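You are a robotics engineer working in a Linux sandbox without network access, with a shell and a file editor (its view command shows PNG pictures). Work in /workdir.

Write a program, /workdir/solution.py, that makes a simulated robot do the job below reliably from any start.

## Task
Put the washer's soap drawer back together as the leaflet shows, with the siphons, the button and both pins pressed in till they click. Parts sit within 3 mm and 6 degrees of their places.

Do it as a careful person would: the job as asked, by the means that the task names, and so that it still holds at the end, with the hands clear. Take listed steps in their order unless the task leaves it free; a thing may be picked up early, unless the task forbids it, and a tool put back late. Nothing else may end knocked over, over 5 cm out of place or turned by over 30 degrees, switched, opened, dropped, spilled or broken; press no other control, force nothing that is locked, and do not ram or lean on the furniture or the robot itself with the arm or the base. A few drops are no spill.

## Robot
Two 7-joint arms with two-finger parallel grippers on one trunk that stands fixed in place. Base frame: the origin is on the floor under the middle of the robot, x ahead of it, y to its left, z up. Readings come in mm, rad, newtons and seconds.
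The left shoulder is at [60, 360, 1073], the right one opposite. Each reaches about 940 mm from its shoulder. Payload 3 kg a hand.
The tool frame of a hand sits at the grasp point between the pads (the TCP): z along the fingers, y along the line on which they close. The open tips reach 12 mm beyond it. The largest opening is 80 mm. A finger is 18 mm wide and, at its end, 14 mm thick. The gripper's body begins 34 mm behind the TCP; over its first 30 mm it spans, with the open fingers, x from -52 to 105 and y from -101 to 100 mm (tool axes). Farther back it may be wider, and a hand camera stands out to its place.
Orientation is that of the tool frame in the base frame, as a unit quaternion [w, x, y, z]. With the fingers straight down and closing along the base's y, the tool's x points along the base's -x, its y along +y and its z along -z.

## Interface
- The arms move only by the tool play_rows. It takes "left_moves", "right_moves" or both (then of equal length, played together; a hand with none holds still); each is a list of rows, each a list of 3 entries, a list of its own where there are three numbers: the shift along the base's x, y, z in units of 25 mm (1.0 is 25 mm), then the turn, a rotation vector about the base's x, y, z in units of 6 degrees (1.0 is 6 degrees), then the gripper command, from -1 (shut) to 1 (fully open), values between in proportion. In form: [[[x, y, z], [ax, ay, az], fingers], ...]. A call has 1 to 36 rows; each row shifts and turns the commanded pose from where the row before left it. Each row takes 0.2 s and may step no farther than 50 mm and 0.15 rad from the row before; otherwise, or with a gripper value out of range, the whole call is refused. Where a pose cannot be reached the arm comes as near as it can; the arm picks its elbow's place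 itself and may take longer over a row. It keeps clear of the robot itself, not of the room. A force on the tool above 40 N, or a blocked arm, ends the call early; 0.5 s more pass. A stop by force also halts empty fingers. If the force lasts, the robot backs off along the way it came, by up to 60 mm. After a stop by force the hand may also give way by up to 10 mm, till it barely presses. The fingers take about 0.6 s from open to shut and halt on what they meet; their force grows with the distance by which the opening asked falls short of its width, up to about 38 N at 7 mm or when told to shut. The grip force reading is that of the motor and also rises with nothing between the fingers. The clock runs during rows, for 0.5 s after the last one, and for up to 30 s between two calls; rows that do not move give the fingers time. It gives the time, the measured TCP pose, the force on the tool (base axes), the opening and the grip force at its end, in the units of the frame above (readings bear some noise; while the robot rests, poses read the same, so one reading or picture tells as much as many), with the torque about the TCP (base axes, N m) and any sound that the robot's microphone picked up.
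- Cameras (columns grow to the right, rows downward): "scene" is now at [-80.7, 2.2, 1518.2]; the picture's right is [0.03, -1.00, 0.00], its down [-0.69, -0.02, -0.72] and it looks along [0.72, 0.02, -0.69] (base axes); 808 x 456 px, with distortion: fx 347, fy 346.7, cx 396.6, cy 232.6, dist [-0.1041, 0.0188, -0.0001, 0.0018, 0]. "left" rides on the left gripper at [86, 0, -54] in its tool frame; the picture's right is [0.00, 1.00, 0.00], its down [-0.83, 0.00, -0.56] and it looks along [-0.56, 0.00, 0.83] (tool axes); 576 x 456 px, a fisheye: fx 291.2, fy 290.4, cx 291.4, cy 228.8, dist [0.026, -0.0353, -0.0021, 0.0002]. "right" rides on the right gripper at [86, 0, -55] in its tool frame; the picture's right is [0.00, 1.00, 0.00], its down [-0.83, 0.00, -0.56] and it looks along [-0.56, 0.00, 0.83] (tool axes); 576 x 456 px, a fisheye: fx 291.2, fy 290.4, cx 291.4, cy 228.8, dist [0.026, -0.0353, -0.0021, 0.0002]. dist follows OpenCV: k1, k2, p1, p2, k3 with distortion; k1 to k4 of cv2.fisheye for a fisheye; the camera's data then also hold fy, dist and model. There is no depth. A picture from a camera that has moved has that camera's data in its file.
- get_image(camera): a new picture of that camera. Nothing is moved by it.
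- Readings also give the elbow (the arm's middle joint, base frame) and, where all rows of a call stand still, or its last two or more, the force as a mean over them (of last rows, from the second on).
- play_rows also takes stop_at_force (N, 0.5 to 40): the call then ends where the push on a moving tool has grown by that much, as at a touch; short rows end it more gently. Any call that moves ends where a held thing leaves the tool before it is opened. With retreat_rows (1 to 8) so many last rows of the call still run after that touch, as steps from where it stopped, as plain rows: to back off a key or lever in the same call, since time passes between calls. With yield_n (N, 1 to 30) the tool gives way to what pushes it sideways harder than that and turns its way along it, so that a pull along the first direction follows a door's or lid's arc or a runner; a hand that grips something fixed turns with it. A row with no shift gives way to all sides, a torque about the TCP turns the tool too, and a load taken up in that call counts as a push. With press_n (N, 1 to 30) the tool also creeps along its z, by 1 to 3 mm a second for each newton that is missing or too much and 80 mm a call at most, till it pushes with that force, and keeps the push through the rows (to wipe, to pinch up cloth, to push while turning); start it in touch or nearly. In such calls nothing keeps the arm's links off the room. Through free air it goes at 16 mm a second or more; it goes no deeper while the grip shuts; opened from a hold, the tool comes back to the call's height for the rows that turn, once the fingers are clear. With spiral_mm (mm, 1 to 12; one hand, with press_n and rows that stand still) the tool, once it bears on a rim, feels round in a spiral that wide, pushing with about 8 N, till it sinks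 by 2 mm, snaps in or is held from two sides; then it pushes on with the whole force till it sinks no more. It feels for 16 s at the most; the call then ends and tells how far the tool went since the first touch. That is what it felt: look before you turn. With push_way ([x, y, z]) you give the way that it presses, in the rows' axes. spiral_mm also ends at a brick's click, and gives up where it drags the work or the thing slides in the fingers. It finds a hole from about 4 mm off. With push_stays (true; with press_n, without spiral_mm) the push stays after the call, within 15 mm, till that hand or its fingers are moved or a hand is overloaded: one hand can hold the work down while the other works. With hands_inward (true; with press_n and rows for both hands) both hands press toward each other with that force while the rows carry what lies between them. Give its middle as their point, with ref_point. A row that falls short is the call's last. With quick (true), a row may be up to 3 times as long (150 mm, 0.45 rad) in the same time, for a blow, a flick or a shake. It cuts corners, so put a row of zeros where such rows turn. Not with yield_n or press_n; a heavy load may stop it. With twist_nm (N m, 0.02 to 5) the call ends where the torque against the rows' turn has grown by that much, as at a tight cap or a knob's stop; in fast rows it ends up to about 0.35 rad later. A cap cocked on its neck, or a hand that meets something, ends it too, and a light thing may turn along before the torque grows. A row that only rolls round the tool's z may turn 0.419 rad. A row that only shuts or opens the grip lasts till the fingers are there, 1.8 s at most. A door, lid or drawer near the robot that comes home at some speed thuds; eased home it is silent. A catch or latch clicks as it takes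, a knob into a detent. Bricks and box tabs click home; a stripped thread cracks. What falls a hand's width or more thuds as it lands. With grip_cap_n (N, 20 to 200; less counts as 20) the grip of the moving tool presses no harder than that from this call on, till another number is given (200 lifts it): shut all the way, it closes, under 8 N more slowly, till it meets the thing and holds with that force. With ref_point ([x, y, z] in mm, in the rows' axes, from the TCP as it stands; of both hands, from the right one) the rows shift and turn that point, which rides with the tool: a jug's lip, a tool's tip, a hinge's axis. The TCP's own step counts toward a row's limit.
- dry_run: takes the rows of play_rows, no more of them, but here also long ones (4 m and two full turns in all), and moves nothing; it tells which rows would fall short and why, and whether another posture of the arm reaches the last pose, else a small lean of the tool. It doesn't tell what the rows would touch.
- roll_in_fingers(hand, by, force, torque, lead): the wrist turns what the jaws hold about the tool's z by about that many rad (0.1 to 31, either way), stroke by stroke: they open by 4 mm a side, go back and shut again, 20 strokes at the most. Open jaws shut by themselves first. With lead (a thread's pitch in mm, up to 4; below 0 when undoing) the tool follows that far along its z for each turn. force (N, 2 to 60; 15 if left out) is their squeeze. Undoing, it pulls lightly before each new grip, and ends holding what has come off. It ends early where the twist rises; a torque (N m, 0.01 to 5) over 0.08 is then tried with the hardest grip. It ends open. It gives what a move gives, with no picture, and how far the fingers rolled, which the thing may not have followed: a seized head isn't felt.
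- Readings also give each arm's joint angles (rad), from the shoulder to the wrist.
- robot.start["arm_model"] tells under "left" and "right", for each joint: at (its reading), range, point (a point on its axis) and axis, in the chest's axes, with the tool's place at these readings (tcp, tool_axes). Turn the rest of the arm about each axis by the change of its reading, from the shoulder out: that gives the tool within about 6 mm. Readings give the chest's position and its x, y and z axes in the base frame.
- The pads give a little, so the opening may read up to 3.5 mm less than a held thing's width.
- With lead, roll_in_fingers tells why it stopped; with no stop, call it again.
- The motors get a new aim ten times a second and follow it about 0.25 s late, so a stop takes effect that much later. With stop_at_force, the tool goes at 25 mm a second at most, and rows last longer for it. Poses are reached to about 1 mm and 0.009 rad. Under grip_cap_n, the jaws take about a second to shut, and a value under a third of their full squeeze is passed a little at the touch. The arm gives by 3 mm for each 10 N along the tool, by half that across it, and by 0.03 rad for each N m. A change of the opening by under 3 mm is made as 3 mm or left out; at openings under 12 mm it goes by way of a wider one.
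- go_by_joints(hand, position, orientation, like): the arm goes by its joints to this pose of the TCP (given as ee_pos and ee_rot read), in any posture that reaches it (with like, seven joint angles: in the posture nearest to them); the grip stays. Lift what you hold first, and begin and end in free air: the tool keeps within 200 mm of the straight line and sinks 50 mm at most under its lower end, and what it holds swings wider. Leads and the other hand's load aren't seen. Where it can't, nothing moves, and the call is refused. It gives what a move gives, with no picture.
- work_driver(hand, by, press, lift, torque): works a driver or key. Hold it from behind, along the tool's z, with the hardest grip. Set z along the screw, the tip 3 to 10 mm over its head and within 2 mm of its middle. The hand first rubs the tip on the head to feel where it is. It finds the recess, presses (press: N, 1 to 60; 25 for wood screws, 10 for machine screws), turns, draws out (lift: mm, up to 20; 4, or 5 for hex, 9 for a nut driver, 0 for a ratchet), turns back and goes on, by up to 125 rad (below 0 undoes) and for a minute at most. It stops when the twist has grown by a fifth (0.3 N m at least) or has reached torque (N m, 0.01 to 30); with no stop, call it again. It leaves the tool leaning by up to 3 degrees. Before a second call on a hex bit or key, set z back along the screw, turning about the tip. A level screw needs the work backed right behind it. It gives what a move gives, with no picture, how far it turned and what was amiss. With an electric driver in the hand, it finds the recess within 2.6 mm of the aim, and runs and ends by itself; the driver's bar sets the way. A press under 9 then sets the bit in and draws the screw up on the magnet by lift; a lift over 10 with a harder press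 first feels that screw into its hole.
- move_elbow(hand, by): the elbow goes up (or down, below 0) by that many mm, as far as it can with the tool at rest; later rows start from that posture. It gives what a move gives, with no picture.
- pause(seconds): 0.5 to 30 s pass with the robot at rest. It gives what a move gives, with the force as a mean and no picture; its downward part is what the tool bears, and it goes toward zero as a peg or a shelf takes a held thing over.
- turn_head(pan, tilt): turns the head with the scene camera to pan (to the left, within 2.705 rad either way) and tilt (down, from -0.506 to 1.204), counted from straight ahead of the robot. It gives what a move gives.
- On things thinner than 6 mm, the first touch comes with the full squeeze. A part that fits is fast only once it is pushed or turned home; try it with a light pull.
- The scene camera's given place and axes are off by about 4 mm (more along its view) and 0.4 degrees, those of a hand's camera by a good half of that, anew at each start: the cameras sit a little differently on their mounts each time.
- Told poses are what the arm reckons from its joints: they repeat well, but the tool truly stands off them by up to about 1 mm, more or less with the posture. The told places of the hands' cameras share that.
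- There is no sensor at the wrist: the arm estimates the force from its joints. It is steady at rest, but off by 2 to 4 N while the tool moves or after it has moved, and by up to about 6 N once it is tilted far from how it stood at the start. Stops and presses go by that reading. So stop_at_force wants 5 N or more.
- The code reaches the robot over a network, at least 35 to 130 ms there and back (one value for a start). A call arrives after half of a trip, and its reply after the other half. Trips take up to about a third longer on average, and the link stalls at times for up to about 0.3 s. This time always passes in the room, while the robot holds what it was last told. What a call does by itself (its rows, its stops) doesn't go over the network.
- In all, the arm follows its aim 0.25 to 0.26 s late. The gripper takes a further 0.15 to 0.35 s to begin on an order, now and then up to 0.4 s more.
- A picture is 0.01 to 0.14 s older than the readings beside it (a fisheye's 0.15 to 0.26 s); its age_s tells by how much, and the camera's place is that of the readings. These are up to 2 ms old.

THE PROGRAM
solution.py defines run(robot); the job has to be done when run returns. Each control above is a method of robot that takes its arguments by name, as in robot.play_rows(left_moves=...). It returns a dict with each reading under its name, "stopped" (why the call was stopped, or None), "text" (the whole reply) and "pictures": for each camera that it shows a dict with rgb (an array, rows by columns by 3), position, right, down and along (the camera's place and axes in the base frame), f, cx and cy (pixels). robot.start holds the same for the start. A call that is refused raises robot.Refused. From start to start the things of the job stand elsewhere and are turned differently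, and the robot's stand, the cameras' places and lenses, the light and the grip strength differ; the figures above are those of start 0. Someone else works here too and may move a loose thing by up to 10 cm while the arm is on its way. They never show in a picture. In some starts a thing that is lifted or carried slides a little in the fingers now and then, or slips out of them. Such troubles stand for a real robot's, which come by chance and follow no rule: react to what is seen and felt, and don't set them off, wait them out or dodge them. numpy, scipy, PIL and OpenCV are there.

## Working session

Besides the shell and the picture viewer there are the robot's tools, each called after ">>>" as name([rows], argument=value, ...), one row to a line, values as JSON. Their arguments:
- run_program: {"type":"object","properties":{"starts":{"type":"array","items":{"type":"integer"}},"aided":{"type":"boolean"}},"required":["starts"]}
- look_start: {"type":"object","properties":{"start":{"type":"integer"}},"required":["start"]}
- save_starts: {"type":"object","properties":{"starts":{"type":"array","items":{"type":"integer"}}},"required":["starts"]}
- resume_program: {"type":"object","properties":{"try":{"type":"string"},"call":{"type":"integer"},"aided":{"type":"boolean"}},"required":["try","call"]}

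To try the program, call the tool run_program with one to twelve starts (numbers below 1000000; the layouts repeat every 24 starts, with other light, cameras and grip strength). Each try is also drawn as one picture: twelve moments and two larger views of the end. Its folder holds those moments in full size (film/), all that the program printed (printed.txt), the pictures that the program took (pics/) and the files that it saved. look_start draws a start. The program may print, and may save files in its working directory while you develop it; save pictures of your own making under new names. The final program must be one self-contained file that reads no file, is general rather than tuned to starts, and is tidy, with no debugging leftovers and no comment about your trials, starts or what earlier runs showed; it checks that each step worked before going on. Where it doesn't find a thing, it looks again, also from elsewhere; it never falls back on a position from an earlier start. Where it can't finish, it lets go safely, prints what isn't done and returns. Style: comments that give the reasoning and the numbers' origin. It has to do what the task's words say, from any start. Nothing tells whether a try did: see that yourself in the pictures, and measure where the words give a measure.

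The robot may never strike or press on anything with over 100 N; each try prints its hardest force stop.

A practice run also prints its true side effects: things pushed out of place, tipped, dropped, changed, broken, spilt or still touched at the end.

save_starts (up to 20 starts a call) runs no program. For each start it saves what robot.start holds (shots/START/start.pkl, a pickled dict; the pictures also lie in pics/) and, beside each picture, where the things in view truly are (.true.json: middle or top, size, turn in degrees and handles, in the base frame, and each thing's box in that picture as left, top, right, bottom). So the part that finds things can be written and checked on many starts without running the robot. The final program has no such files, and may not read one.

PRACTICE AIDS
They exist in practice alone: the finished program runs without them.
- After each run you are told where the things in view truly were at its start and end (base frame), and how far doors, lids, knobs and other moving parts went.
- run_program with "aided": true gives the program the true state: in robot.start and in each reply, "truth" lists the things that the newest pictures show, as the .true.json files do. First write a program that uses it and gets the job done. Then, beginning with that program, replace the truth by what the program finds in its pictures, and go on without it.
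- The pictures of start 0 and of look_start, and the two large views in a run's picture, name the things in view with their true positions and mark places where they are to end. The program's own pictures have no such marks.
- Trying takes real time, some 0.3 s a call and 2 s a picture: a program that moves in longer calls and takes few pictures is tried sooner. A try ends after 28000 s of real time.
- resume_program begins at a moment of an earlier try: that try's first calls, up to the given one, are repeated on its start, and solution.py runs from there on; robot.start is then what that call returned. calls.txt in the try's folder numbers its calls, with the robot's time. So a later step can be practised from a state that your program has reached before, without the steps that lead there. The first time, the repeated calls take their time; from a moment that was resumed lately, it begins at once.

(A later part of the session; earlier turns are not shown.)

```bash
cd /workdir; cat > base.py <<'E'
import numpy as np, cv2, pickle
from scipy.spatial.transform import Rotation as Rot
np.set_printoptions(precision=2,suppress=True,linewidth=170)
def q2R(q): return Rot.from_quat([q[1],q[2],q[3],q[0]]).as_matrix()
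def R2q(R):
    q=Rot.from_matrix(R).as_quat(); return [q[3],q[0],q[1],q[2]]
def Rz(a): return Rot.from_euler('z',a,degrees=True).as_matrix()
def Ry(a): return Rot.from_euler('y',a,degrees=True).as_matrix()
def Rx(a): return Rot.from_euler('x',a,degrees=True).as_matrix()
def unit(v): return v/np.maximum(np.linalg.norm(v,axis=-1,keepdims=True),1e-9)
def dot(a,b): return (a*b).sum(-1)
DOWN=np.diag([-1.,1,-1])
CAM_P=np.array([86.,0,-54.5]); CAM_A=np.array([-.5624,0,.8269])
SH={'left':np.array([60.,360,1073]),'right':np.array([60.,-360,1073])}
L1,L2=np.hypot(316,82.5),np.hypot(384,82.5); A1,A2=np.arctan2(82.5,316),np.arctan2(82.5,384)
def ik(h,p,R,psi=0.):
    p=np.asarray(p,float).reshape(-1,3); R=np.asarray(R).reshape(-1,3,3)
    z=R[:,:,2]; v=p-207*z-SH[h]; r=unit(v-dot(v,z)[:,None]*z)
    for _ in range(6):
        w=v-88*r; d=np.linalg.norm(w,axis=1); a=w/d[:,None]; dc=np.clip(d,150,L1+L2-.01)
        up=unit(np.array([0,0,1.])-a[:,2:]*a); up=up*np.cos(psi)+np.cross(a,up)*np.sin(psi)
        b1=np.arccos((L1**2+dc**2-L2**2)/(2*L1*dc)); b2=np.arccos((L2**2+dc**2-L1**2)/(2*L2*dc))
        f=a*np.cos(b2+A2)[:,None]-up*np.sin(b2+A2)[:,None]
        r=unit(r+2*unit(f-dot(f,z)[:,None]*z))
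    y4=np.cross(up,a); y6=np.cross(r,z)
    q5=np.arctan2(dot(np.cross(y4,y6),f),dot(y4,y6)); q6=np.arctan2(dot(f,r),dot(f,z))
    q7=np.arctan2(dot(np.cross(y6,R[:,:,1]),z),dot(y6,R[:,:,1]))
    s=1 if h=='right' else -1
    q7=(s*q7+np.pi+.785)%(2*np.pi)-np.pi-.785
    return d,s*q5,q6,q7
def interp(p0,R0,p1,R1,turns=0,step=45,ang=.14):
    ax=np.cross(R0[:,2],R1[:,2]); sw=unit(ax)*np.arctan2(np.linalg.norm(ax),R0[:,2]@R1[:,2])
    M=(Rot.from_rotvec(sw).as_matrix()@R0).T@R1; tw=np.arctan2(M[1,0],M[0,0])+2*np.pi*turns
    n=int(max(1,np.ceil(np.linalg.norm(p1-p0)/step),np.ceil(np.hypot(np.linalg.norm(sw),tw)/ang)))
    s=np.linspace(0,1,n+1)[:,None]
    return p0+s*(p1-p0),Rot.from_rotvec(s*sw).as_matrix()@R0@Rot.from_rotvec(s*[0,0,tw]).as_matrix()
class Bot:
    def __init__(s,robot):
        s.r=robot; s.last=robot.start; s.g={'left':1,'right':1}; s.n=0
    def pose(s,h): return np.array(s.last[h+'_ee_pos']),q2R(s.last[h+'_ee_rot'])
    def call(s,name,**k):
        r=getattr(s.r,name)(**k); s.last={**s.last,**r}; return r
    def rows(s,h,p,R,step=45,ang=.14):
        p0,R0=s.pose(h); p=np.array(p,float)
        best=None
        for t in (0,-1,1):
            P,Rs=interp(p0,R0,p,R,t,step,ang); q7=np.unwrap(ik(h,P,Rs)[3]); q7+=s.last[h+'_joint angles'][6]-q7[0]
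            bad=max(0,q7[1:].max()-2.07,-3.64-q7[1:].min())
            if best is None or bad<best[0]-.05: best=(bad,P,Rs)
        _,P,Rs=best
        W=Rot.from_matrix(Rs[1:]@Rs[:-1].transpose(0,2,1)).as_rotvec()
        return [[list(d/25),list(w/np.radians(6)),s.g[h]] for d,w in zip(np.diff(P,axis=0),W)]
    def move(s,h,p,R,step=45,ang=.14,tail=0,**k):
        rows=s.rows(h,p,R,step,ang)+[[[0,0,0],[0,0,0],s.g[h]]]*tail
        for i in range(0,len(rows),36):
            r=s.call('play_rows',**{h+'_moves':rows[i:i+36]},**k)
        p1,R1=s.pose(h); e=np.degrees(Rot.from_matrix(R1@R.T).as_rotvec())
        if np.linalg.norm(p1-p)>3 or np.linalg.norm(e)>2 or r['stopped']:
            print('move',h,np.round(p,1),'err',p1-p,e,r['stopped'],'t',r['t'],s.last[h+'_joint angles'],np.ravel(ik(h,p1,R1)),s.extra(r))
        return r
    def extra(s,r):
        return [l for l in r['text'].split('\n') if not l.startswith(('t:','left_','right_','chest','head','left joints','right joints'))]
    def grip(s,h,mm,n=2,**k):
        s.g[h]=float(np.clip(mm/40-1,-1,1))
        return s.call('play_rows',**{h+'_moves':[[[0,0,0],[0,0,0],s.g[h]]]*n},**k)
    def shot(s,cam,name):
        r=s.r.get_image(camera=cam); p=r['pictures'][cam]
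        pickle.dump((p,{k:v for k,v in s.last.items() if k not in('pictures','arm_model')}),open(name+'.pkl','wb'))
        cv2.imwrite(name+'.png',p['rgb'][:,:,::-1]); return p
    def views(s,h,name,tgt,lst,safe=900):
        for i,(dist,az,el) in enumerate(lst):
            R=Rz(az)@Ry(-(55.78-el))@DOWN
            p=np.array(tgt)-dist*(R@CAM_A)-R@CAM_P
            if s.pose(h)[0][2]<safe-5: s.move(h,[*s.pose(h)[0][:2],safe],s.pose(h)[1])
            if p[2]<safe-5: s.move(h,[p[0],p[1],safe],R)
            s.move(h,p,R,tail=2)
            s.shot(h,f'{name}{i}')
def truths(robot):
    T={}
    for t in robot.start['truth']: T.setdefault(t['name'],t)
    return T
E
python3 - <<'E'
exec(open('/workdir/base.py').read())
for h,p,q,j in [('left',[737.9, 86.3, 901.2],[0.023, 0.819, -0.572, 0.031],[0.686, 0.773, -0.412, 1.44, 0.421, 0.965, 2.073]),('left',[785.8, 305.1, 899.5],[-0.183, -0.169, 0.969, -0.007],[0.072, 1.22, -0.082, 0.515, 0.166, 1.766, 0.379]),('right',[593.8, -99.7, 899.4],[0.003, 0.644, 0.765, -0.001],[0.279, 0.37, 0.18, 2.051, -0.106, 0.73, 1.925]),('right',[683.3, -308.4, 901.0],[-0.211, -0.003, 0.977, 0.0],[-0.154, 0.707, 0.298, 1.461, -0.147, 1.428, 0.162])]:
    print(np.ravel(ik(h,p,q2R(q))),j[3:])
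E
cat > ex2.py <<'E'
def run(robot):
    b=Bot(robot); T=truths(robot); c=lambda n: np.array(T[n]['centre'])
    b.move('right',[450,-450,1050],DOWN)
    b.views('left','block',c('draining block')+[0,0,25],[(150,-59,45),(150,-59,65),(160,31,55),(160,0,55),(160,-149,50),(160,-100,55)])
    b.views('left','cupp',c('softener cup'),[(125,-29,88),(135,-29,60),(135,61,55)])
    b.views('left','cupy',c('bleach cup'),[(125,-13,88),(135,-13,60),(135,77,55)])
    b.views('left','cover',c('cup cover'),[(130,0,85),(130,0,50),(130,-93,50)])
    b.views('left','body',c('soap drawer body')+[0,0,10],[(170,16,75),(170,-74,65),(170,-164,50),(170,90,55)])
    b.views('left','tongue',[696,225,770],[(130,-74,40),(130,-40,40),(140,-110,40)])
    b.move('left',[450,450,1050],DOWN)
    b.views('right','sip',c('softener siphon'),[(115,22,80),(115,22,50),(115,112,50),(115,-68,50)])
    b.views('right','but',c('release button'),[(110,-32,80),(110,-32,50),(110,58,50)])
    b.views('right','pin',np.array([484,-172,748]),[(110,-24,80),(110,-24,50),(110,66,50)])
    b.views('right','hold',c('pin holder'),[(130,0,85),(130,90,65)])
    b.move('right',[500,-150,950],Rz(0)@DOWN)
    for i,(az,el,d) in enumerate([(-90,0,260),(-90,-20,260),(-50,0,260)]):
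        R=Rz(az)@Ry(-(55.78-el))@DOWN
        b.move('left',np.array([500,-150,990])-d*(R@CAM_A)-R@CAM_P,R,tail=2); b.shot('left',f'hand{i}')
    b.move('right',[500,-150,950],Rz(90)@DOWN,tail=2); b.shot('left','hand3')
    R=Rz(-90)@Ry(-(55.78-0))@DOWN
    b.move('left',np.array([500,-150,990])-260*(R@CAM_A)-R@CAM_P,R,tail=2); b.shot('left',f'hand4')
E
cat base.py ex2.py > solution.py
```

```text
[633.71   0.07   0.91   2.25] [1.44, 0.421, 0.965, 2.073]
[718.88   0.09   1.75   0.39] [0.515, 0.166, 1.766, 0.379]
[506.86  -0.01   0.72   1.86] [2.051, -0.106, 0.73, 1.925]
[632.64   0.03   1.42   0.06] [1.461, -0.147, 1.428, 0.162]
```

>>> run_program(starts=[15], aided=true)

```text
start 15: the program ran to its end; ended at 207 s after 147 calls; force stops 1, the hardest at 40 N; side effects: none; picture: runs/007_start15/film.png
truly, at the start (base frame, mm): soap drawer body middle [728.0, 112.0, 772.0], turned 106.0 degrees; strainer middle [766.0, 354.0, 778.0], turned -59.0 degrees; gel gate middle [792.0, 311.0, 779.0], turned -59.0 degrees; prewash divider middle [741.0, 397.0, 778.0], turned -59.0 degrees; softener cup middle [483.0, 297.0, 762.0], turned -119.0 degrees; bleach cup middle [507.0, 482.0, 762.0], turned 77.0 degrees; cup cover middle [513.0, 138.0, 749.0], turned -93.0 degrees; drawer front middle [725.0, -137.0, 775.0], turned 176.0 degrees; softener siphon middle [590.0, -88.0, 751.0], turned 112.0 degrees; bleach siphon middle [520.0, 3.0, 751.0], turned 141.0 degrees; release button middle [648.0, -308.0, 751.0], turned -32.0 degrees; locking pin middle [484.0, -172.0, 748.0], turned -114.0 degrees; locking pin middle [661.0, -70.0, 748.0], turned -106.0 degrees; draining block middle [766.0, 354.0, 751.0], turned -59.0 degrees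; pin holder middle [680.0, -250.0, 752.0], turned -90.0 degrees; leaflet middle [959.0, -3.0, 873.0], turned -85.0 degrees
truly, at the end (base frame, mm): soap drawer body middle [728.0, 112.0, 772.0], turned 106.0 degrees; strainer middle [766.0, 354.0, 778.0], turned -59.0 degrees; gel gate middle [792.0, 311.0, 779.0], turned -59.0 degrees; prewash divider middle [741.0, 397.0, 778.0], turned -59.0 degrees; softener cup middle [483.0, 297.0, 762.0], turned -119.0 degrees; bleach cup middle [507.0, 482.0, 762.0], turned 77.0 degrees; cup cover middle [513.0, 138.0, 749.0], turned -93.0 degrees; drawer front middle [726.0, -136.0, 775.0], turned 176.0 degrees; softener siphon middle [590.0, -88.0, 751.0], turned 112.0 degrees; bleach siphon middle [520.0, 3.0, 751.0], turned 141.0 degrees; release button middle [648.0, -308.0, 751.0], turned -32.0 degrees; locking pin middle [484.0, -172.0, 748.0], turned -114.0 degrees; locking pin middle [661.0, -70.0, 748.0], turned -106.0 degrees; pin holder middle [680.0, -250.0, 752.0], turned -90.0 degrees
move right [ 717.1 -250.   792. ] err [ 0.68 -0.2  32.84] [ 0.22 -0.04 -0.06] stopped in row 4 (right hand): the force on the tool passed its limit at 40 N (the readings are from after the stop); the commanded pose is now the measured one t 183.8 [0.124, 1.035, 0.03, 1.045, 0.049, 1.566, 0.133] [689.94   0.07   1.57   0.12] ['stops so far: 1, the hardest at 40 N', 'stopped in row 4 (right hand): the force on the tool passed its limit at 40 N (the readings are from after the stop); the commanded pose is now the measured one']
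```

```bash
cd /workdir; D=runs/007_start15; cat > crop.py <<'E'
import sys,cv2,numpy as np
# crop.py out scale w h cols files... (centre crop, turned upright)
out=sys.argv[1]; sc=float(sys.argv[2]); w=int(sys.argv[3]); h=int(sys.argv[4]); cols=int(sys.argv[5]); ims=[]
for f in sys.argv[6:]:
    im=cv2.imread(f)[::-1,::-1]; H,W=im.shape[:2]
    im=im[(H-h)//2:(H+h)//2,(W-w)//2:(W+w)//2]
    im=cv2.resize(im,None,fx=sc,fy=sc,interpolation=cv2.INTER_CUBIC)
    cv2.putText(im,f.split('/')[-1],(5,18),0,0.6,(0,255,255),2); ims.append(im)
while len(ims)%cols: ims.append(ims[0]*0)
cv2.imwrite(out,np.vstack([np.hstack(ims[i:i+cols]) for i in range(0,len(ims),cols)]))
E
python3 crop.py tmp/a.png 1.7 340 280 3 $D/block[0-5].png $D/cup*.png;python3 crop.py tmp/b.png 2.3 200 170 4 $D/sip*.png $D/but*.png $D/pin*.png $D/hold*.png
```

```text
(no output)
```

View /workdir/tmp/a.png

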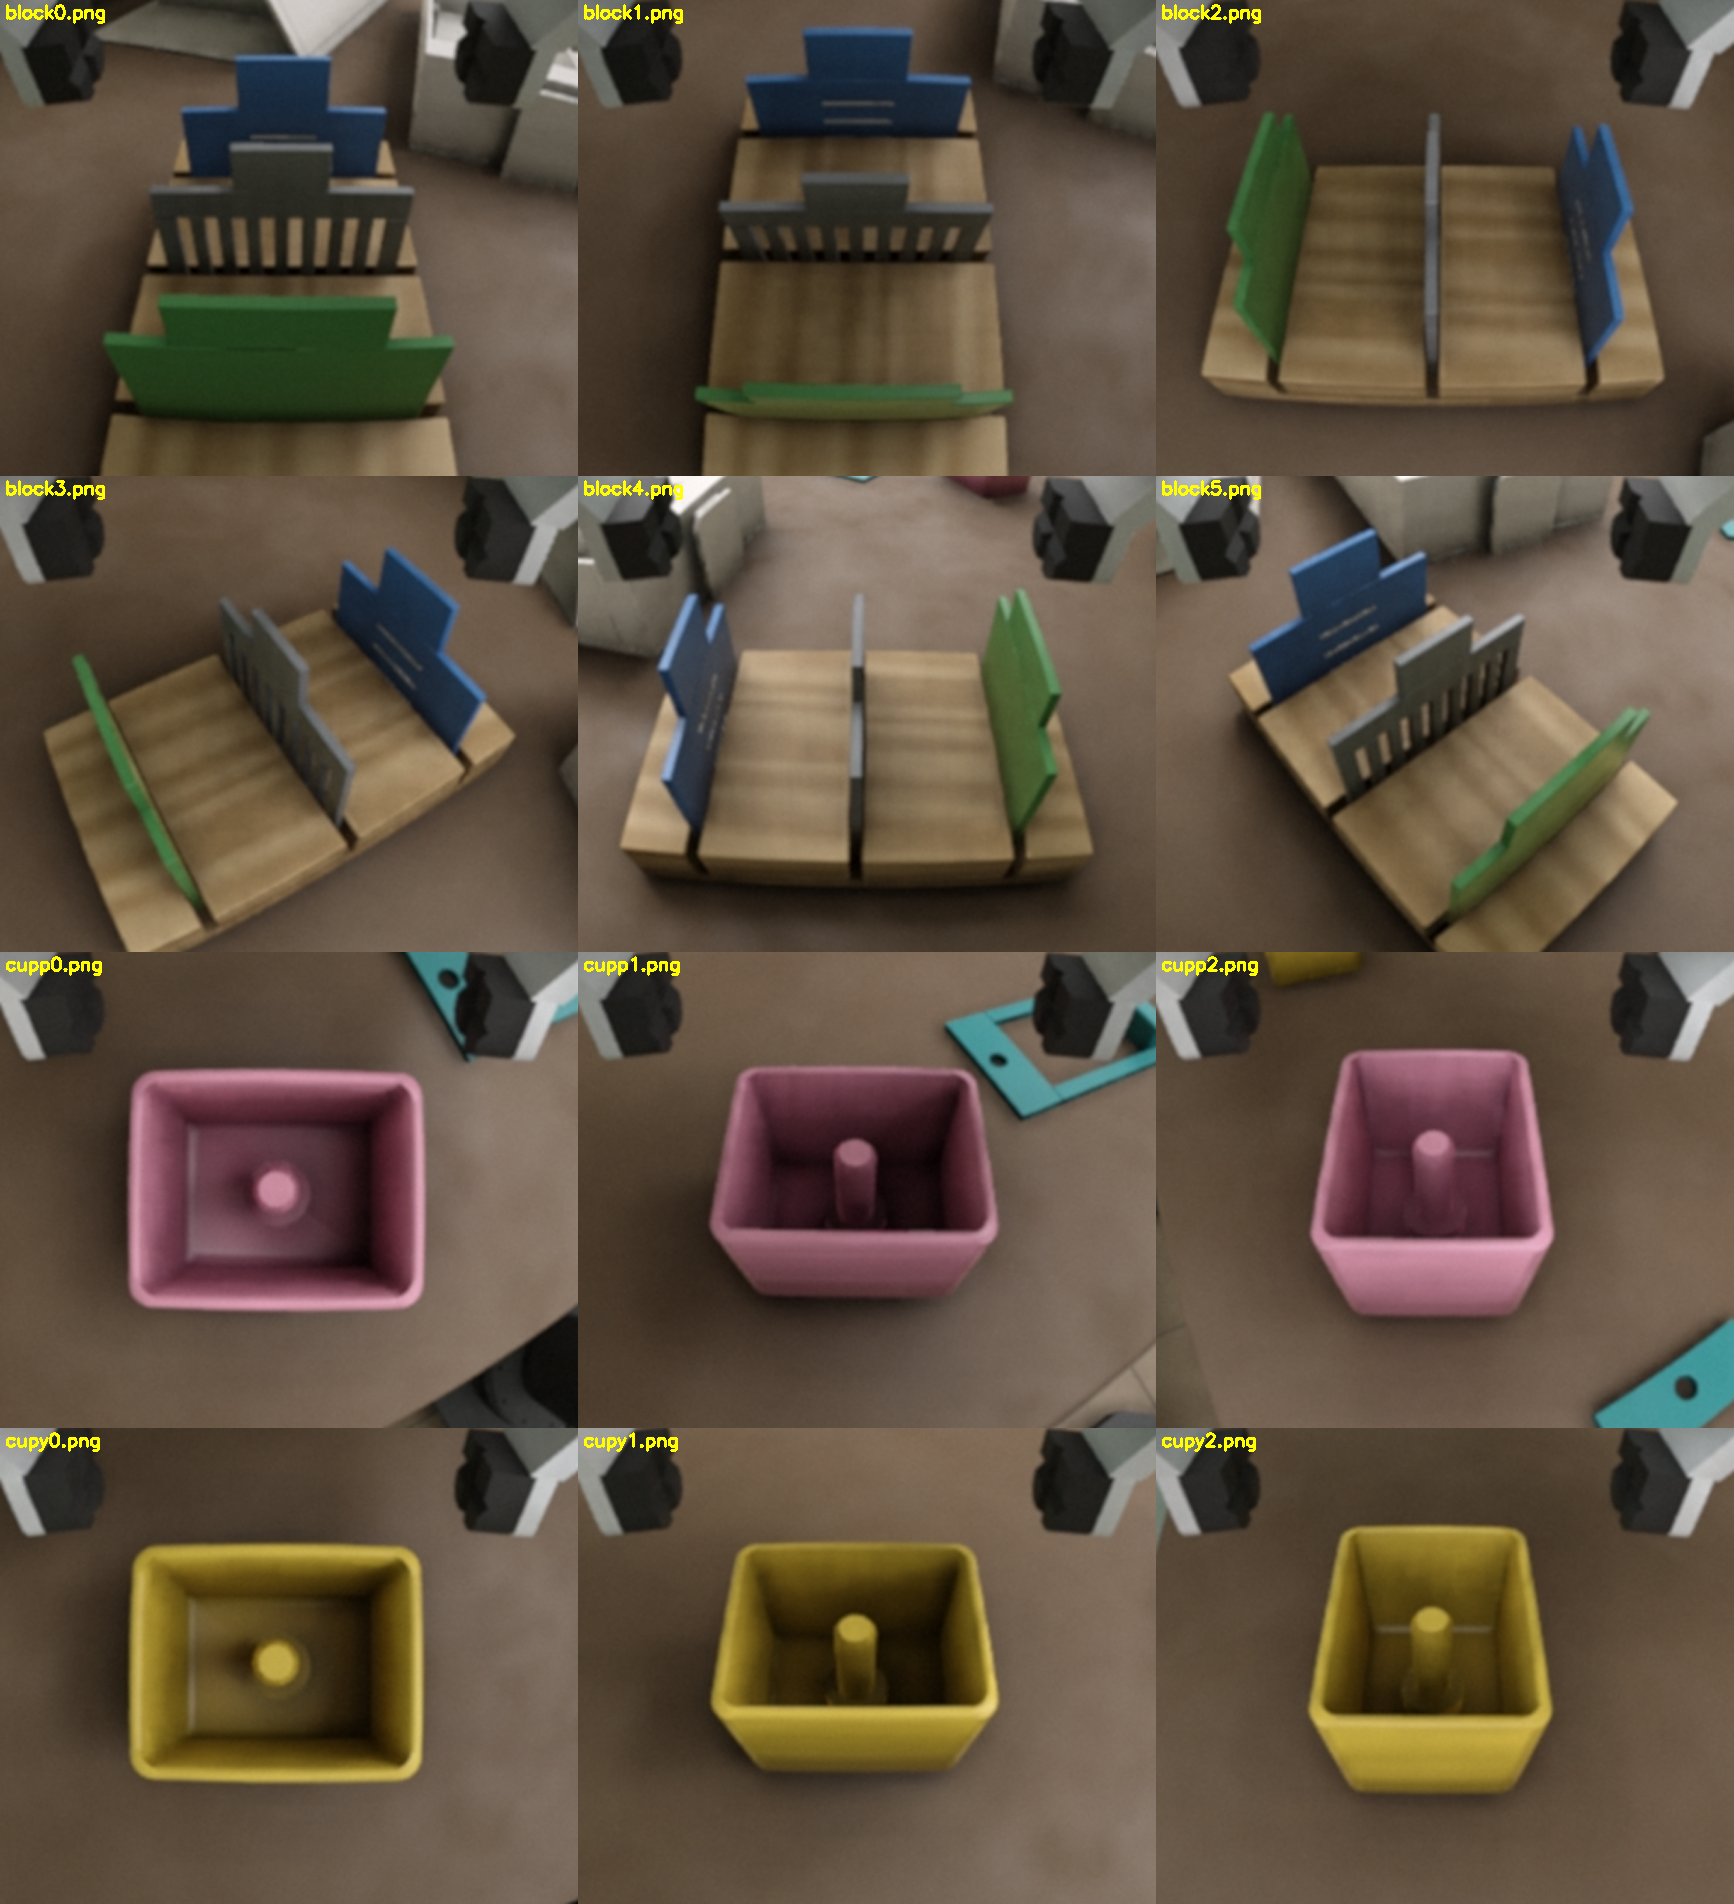

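View /workdir/tmp/b.png

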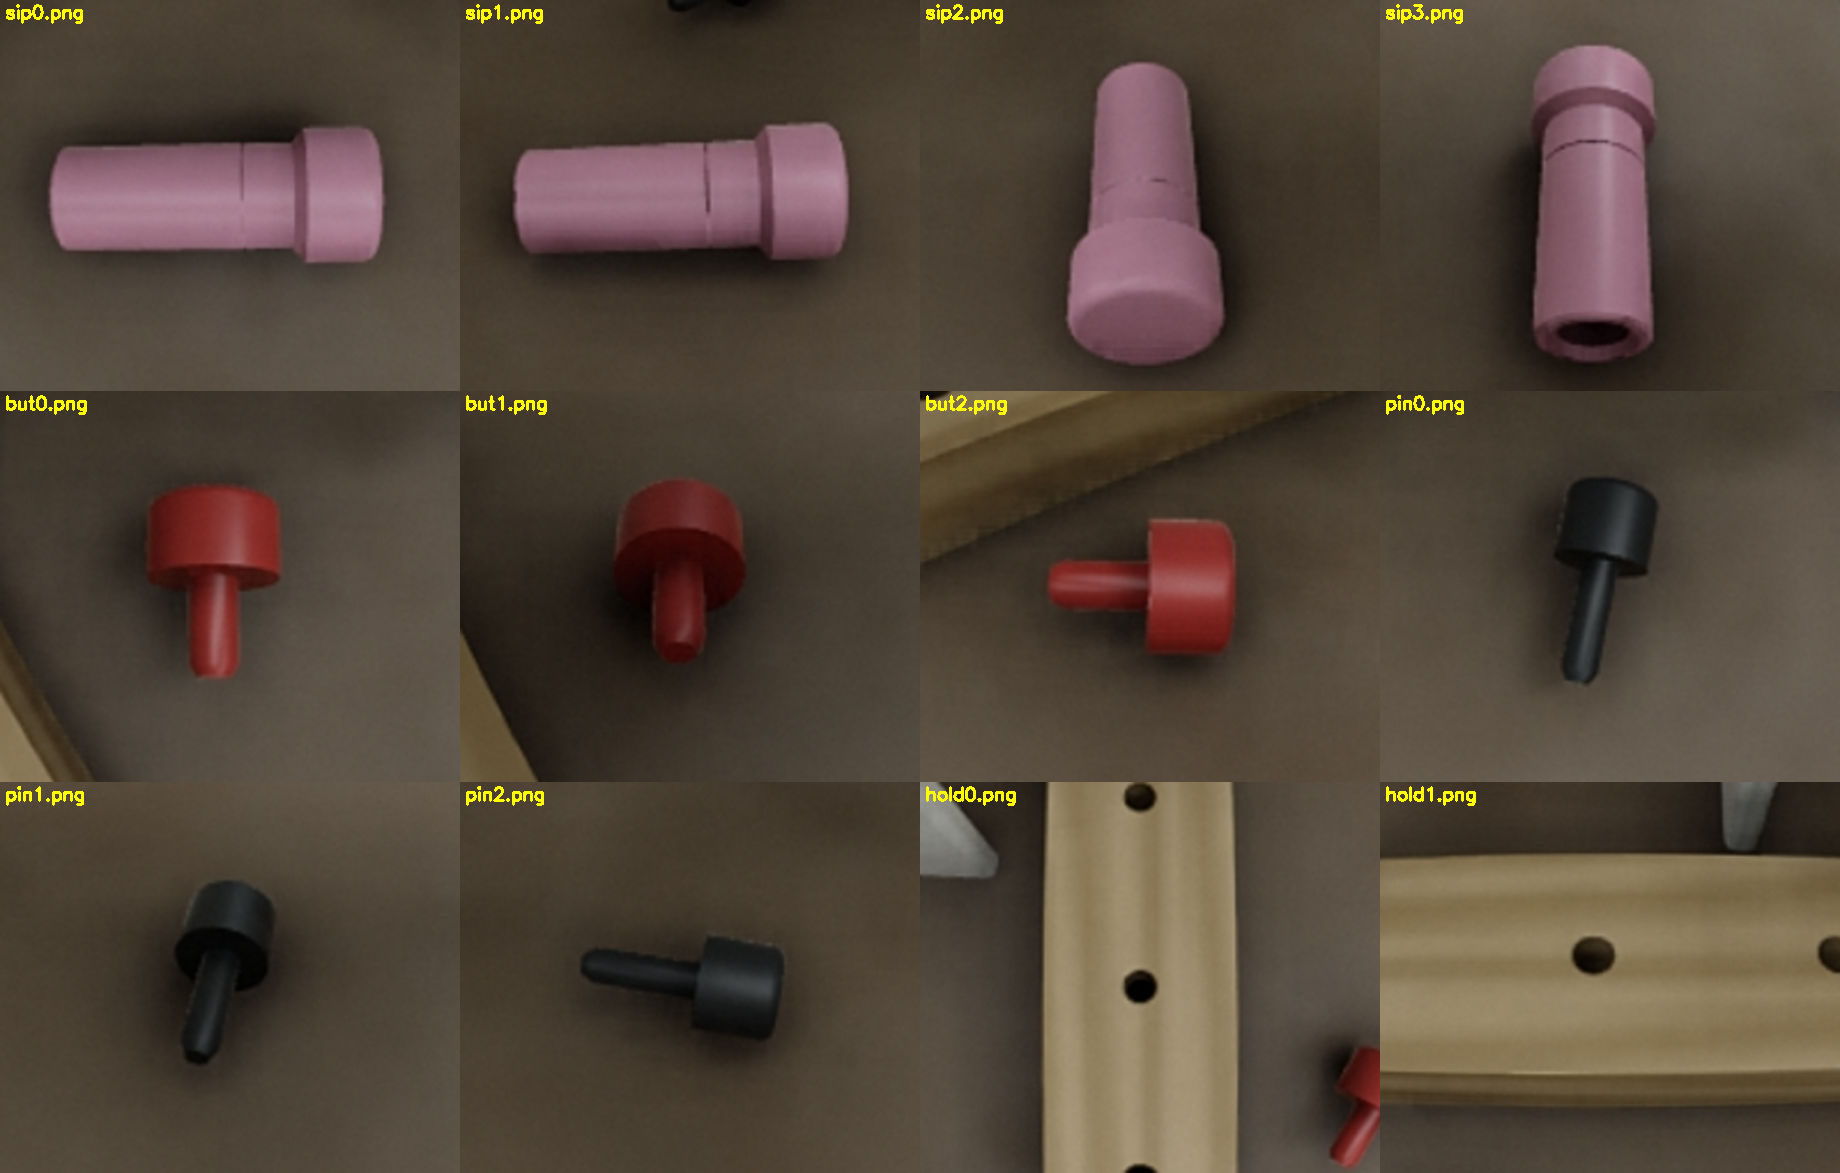

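```bash
cd /workdir; D=runs/007_start15; python3 crop.py tmp/a.png 1.3 480 330 3 $D/cover*.png $D/tongue*.png $D/body[013].png;python3 crop.py tmp/b.png 1.5 400 400 3 $D/hand*.png
```

```text
(no output)
```

View /workdir/tmp/a.png

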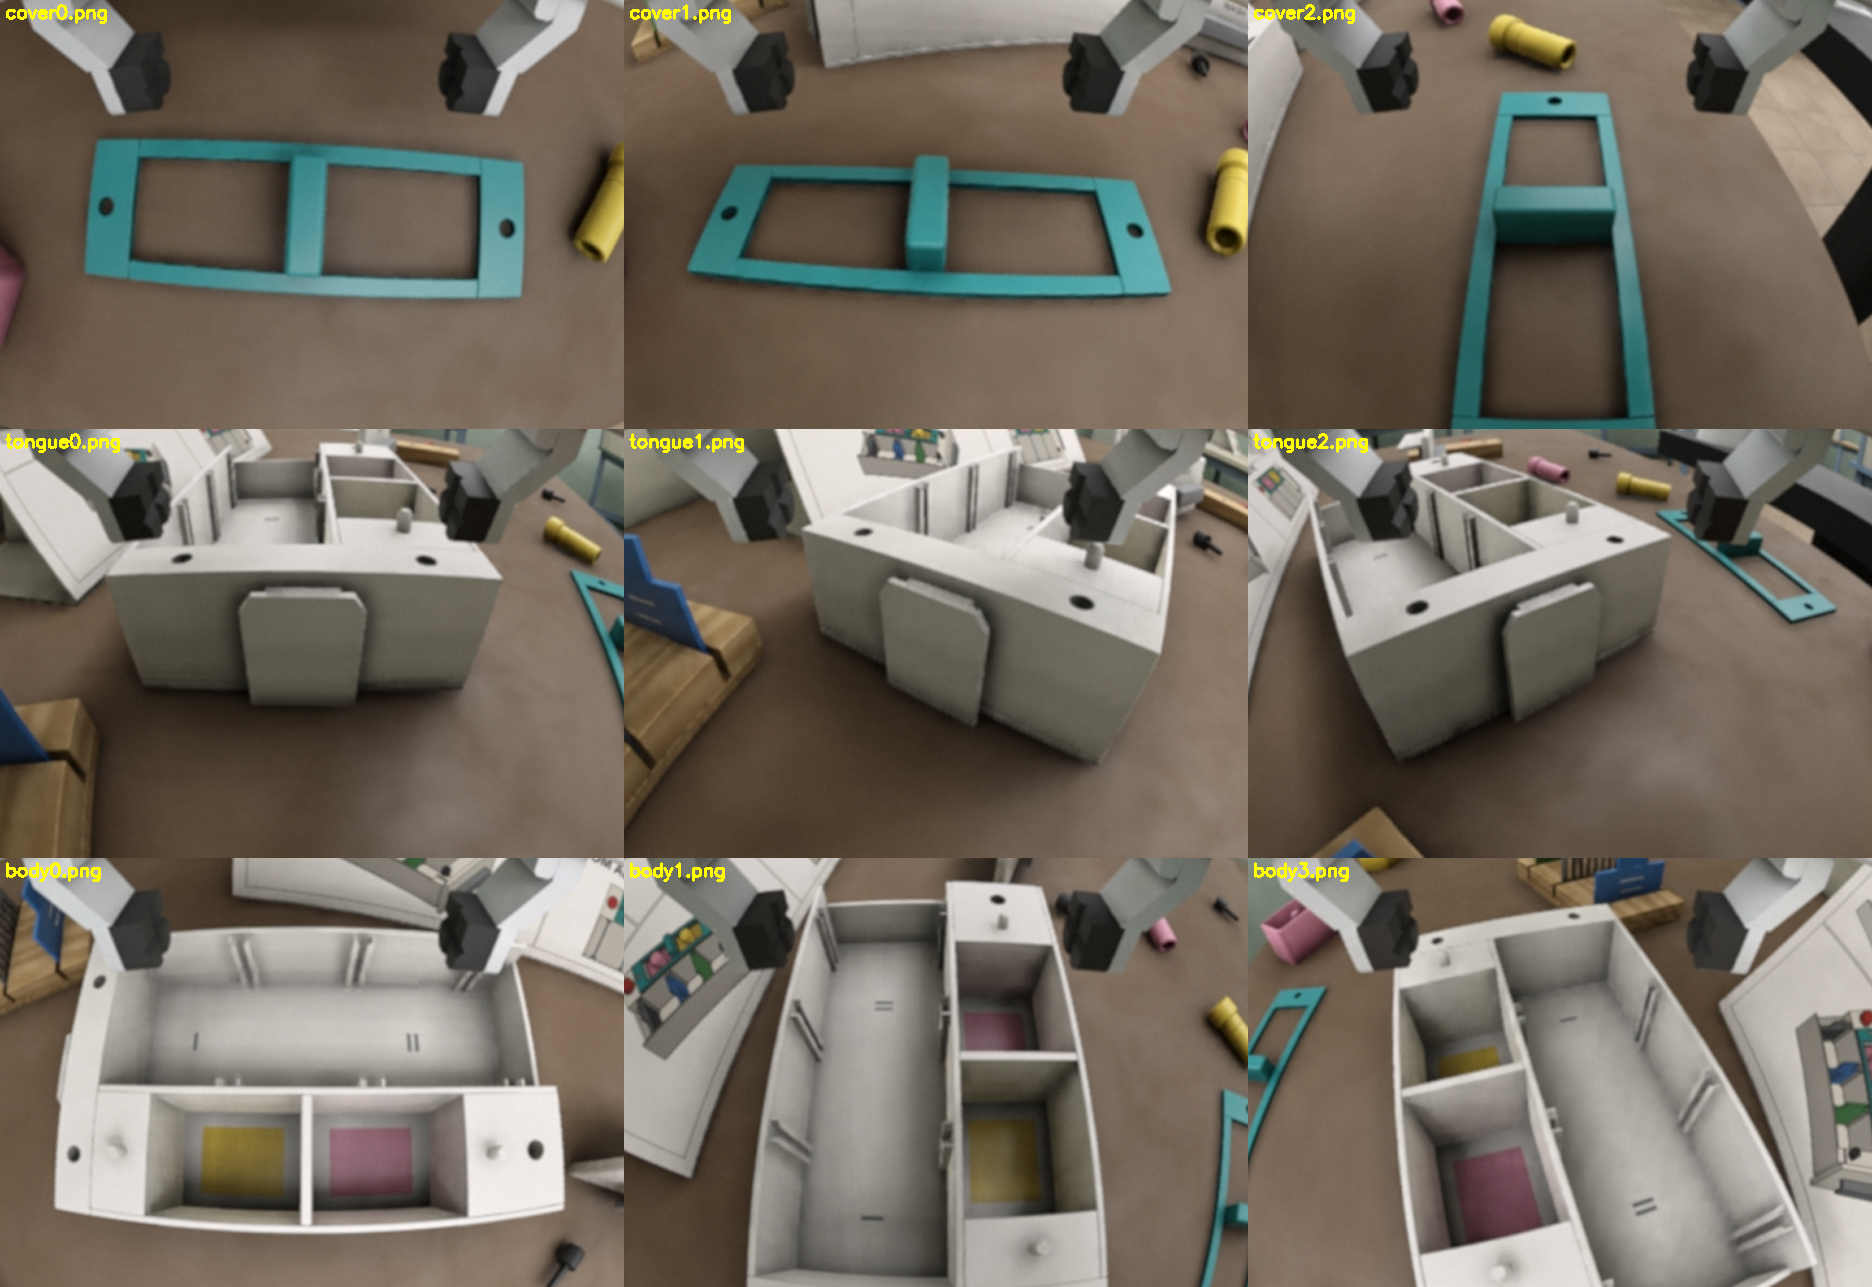

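View /workdir/tmp/b.png

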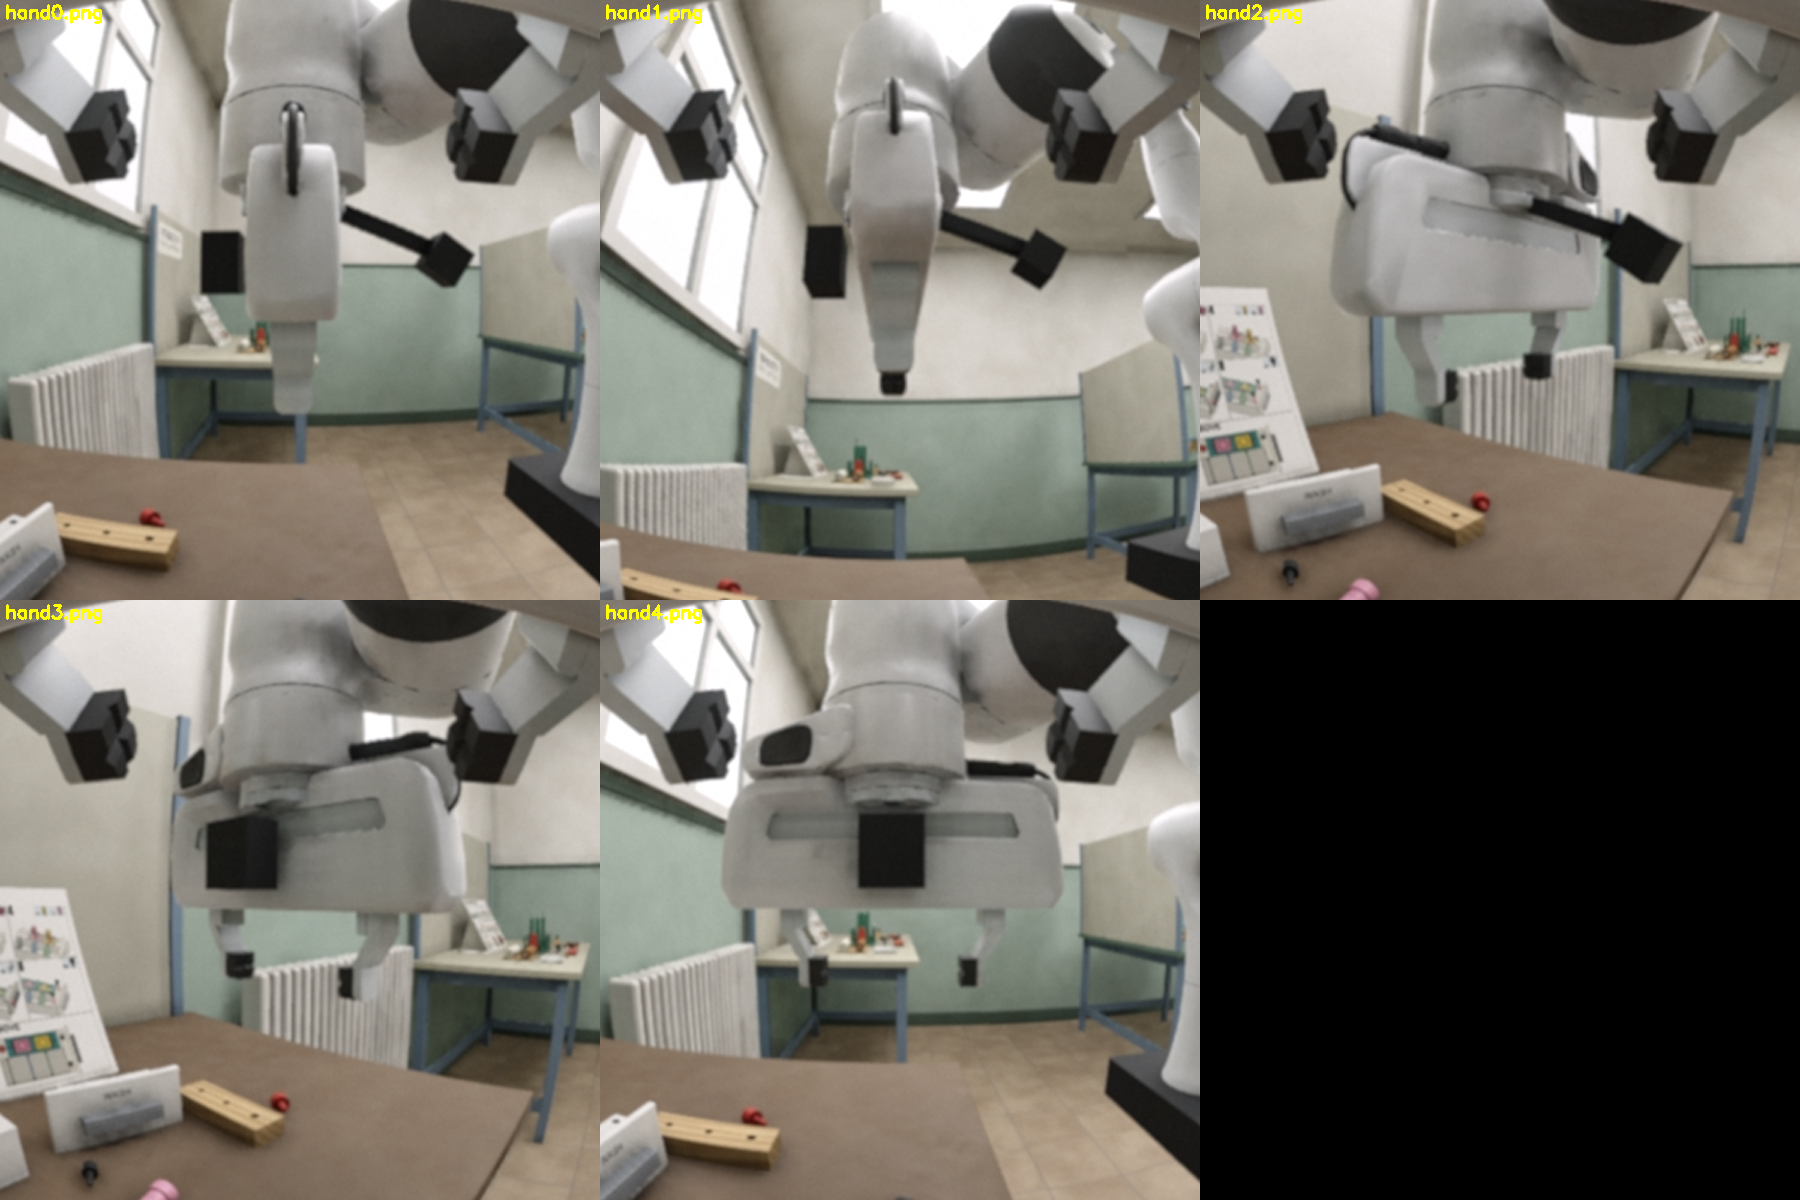

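```bash
cd /workdir; cat > rect.py <<'E'
import numpy as np,cv2,pickle
exec(open('/workdir/base.py').read())
def project(p,X):
    R=np.array([p['right'],p['down'],p['along']]); c=(X-p['position'])@R.T
    k=p['dist']
    if p['model']=='fisheye':
        r=np.hypot(c[...,0],c[...,1]); t=np.arctan2(r,c[...,2]); t2=t*t
        s=t*(1+t2*(k[0]+t2*(k[1]+t2*(k[2]+t2*k[3]))))/np.maximum(r,1e-9)
        return np.stack([p['cx']+p['f']*s*c[...,0],p['cy']+p['fy']*s*c[...,1]],-1)
    x,y=c[...,0]/c[...,2],c[...,1]/c[...,2]; r2=x*x+y*y; s=1+r2*(k[0]+r2*(k[1]+r2*k[4]))
    return np.stack([p['cx']+p['f']*(x*s+2*k[2]*x*y+k[3]*(r2+2*x*x)),p['cy']+p['fy']*(y*s+k[2]*(r2+2*y*y)+2*k[3]*x*y)],-1)
def load(f): return pickle.load(open(f,'rb'))[0]
def rect(p,o,ex,ey,ur,vr,sc=6,grid=10,gain=1,label=''):
    u=np.arange(ur[0]*sc,ur[1]*sc)/sc; v=np.arange(vr[1]*sc,vr[0]*sc,-1)/sc
    X=np.array(o)+u[None,:,None]*np.array(ex)+v[:,None,None]*np.array(ey)
    m=project(p,X).astype(np.float32)
    im=cv2.remap(p['rgb'][:,:,::-1].copy(),m[...,0],m[...,1],cv2.INTER_CUBIC)
    im=np.clip(im*float(gain),0,255).astype(np.uint8); ov=im.copy()
    if grid:
        for a in range(int(np.ceil(ur[0]/grid))*grid,int(ur[1]),grid):
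            x=int(round((a-ur[0])*sc)); cv2.line(ov,(x,0),(x,len(v)),(0,255,255) if a%50 else (0,0,255),1); cv2.putText(im,str(a),(x+1,10),0,.35,(255,255,0),1);cv2.putText(ov,str(a),(x+1,10),0,.35,(255,255,0),1)
        for a in range(int(np.ceil(vr[0]/grid))*grid,int(vr[1]),grid):
            y=int(round((vr[1]-a)*sc)); cv2.line(ov,(0,y),(len(u),y),(0,255,255) if a%50 else (0,0,255),1); cv2.putText(im,str(a),(1,y-1),0,.35,(255,255,0),1);cv2.putText(ov,str(a),(1,y-1),0,.35,(255,255,0),1)
    im=cv2.addWeighted(im,.65,ov,.35,0); cv2.putText(im,label,(30,30),0,.6,(0,255,0),2)
    return im
def tile(ims,cols,out):
    H=max(i.shape[0] for i in ims); W=max(i.shape[1] for i in ims)
    ims=[cv2.copyMakeBorder(i,0,H-i.shape[0],0,W-i.shape[1],0) for i in ims]
    while len(ims)%cols: ims.append(ims[0]*0)
    cv2.imwrite(out,np.vstack([np.hstack(ims[i:i+cols]) for i in range(0,len(ims),cols)]))
E
python3 - <<'E'
from rect import *
D='runs/007_start15/'
B=Rz(106); o=np.array([728,112,740.])
tile([rect(load(D+f'body{i}.pkl'),o+[0,0,56],B[:,0],B[:,1],(-130,130),(-78,78),6,label=str(i)) for i in (0,1)],1,'tmp/a.png')
E
```

```text
(no output)
```

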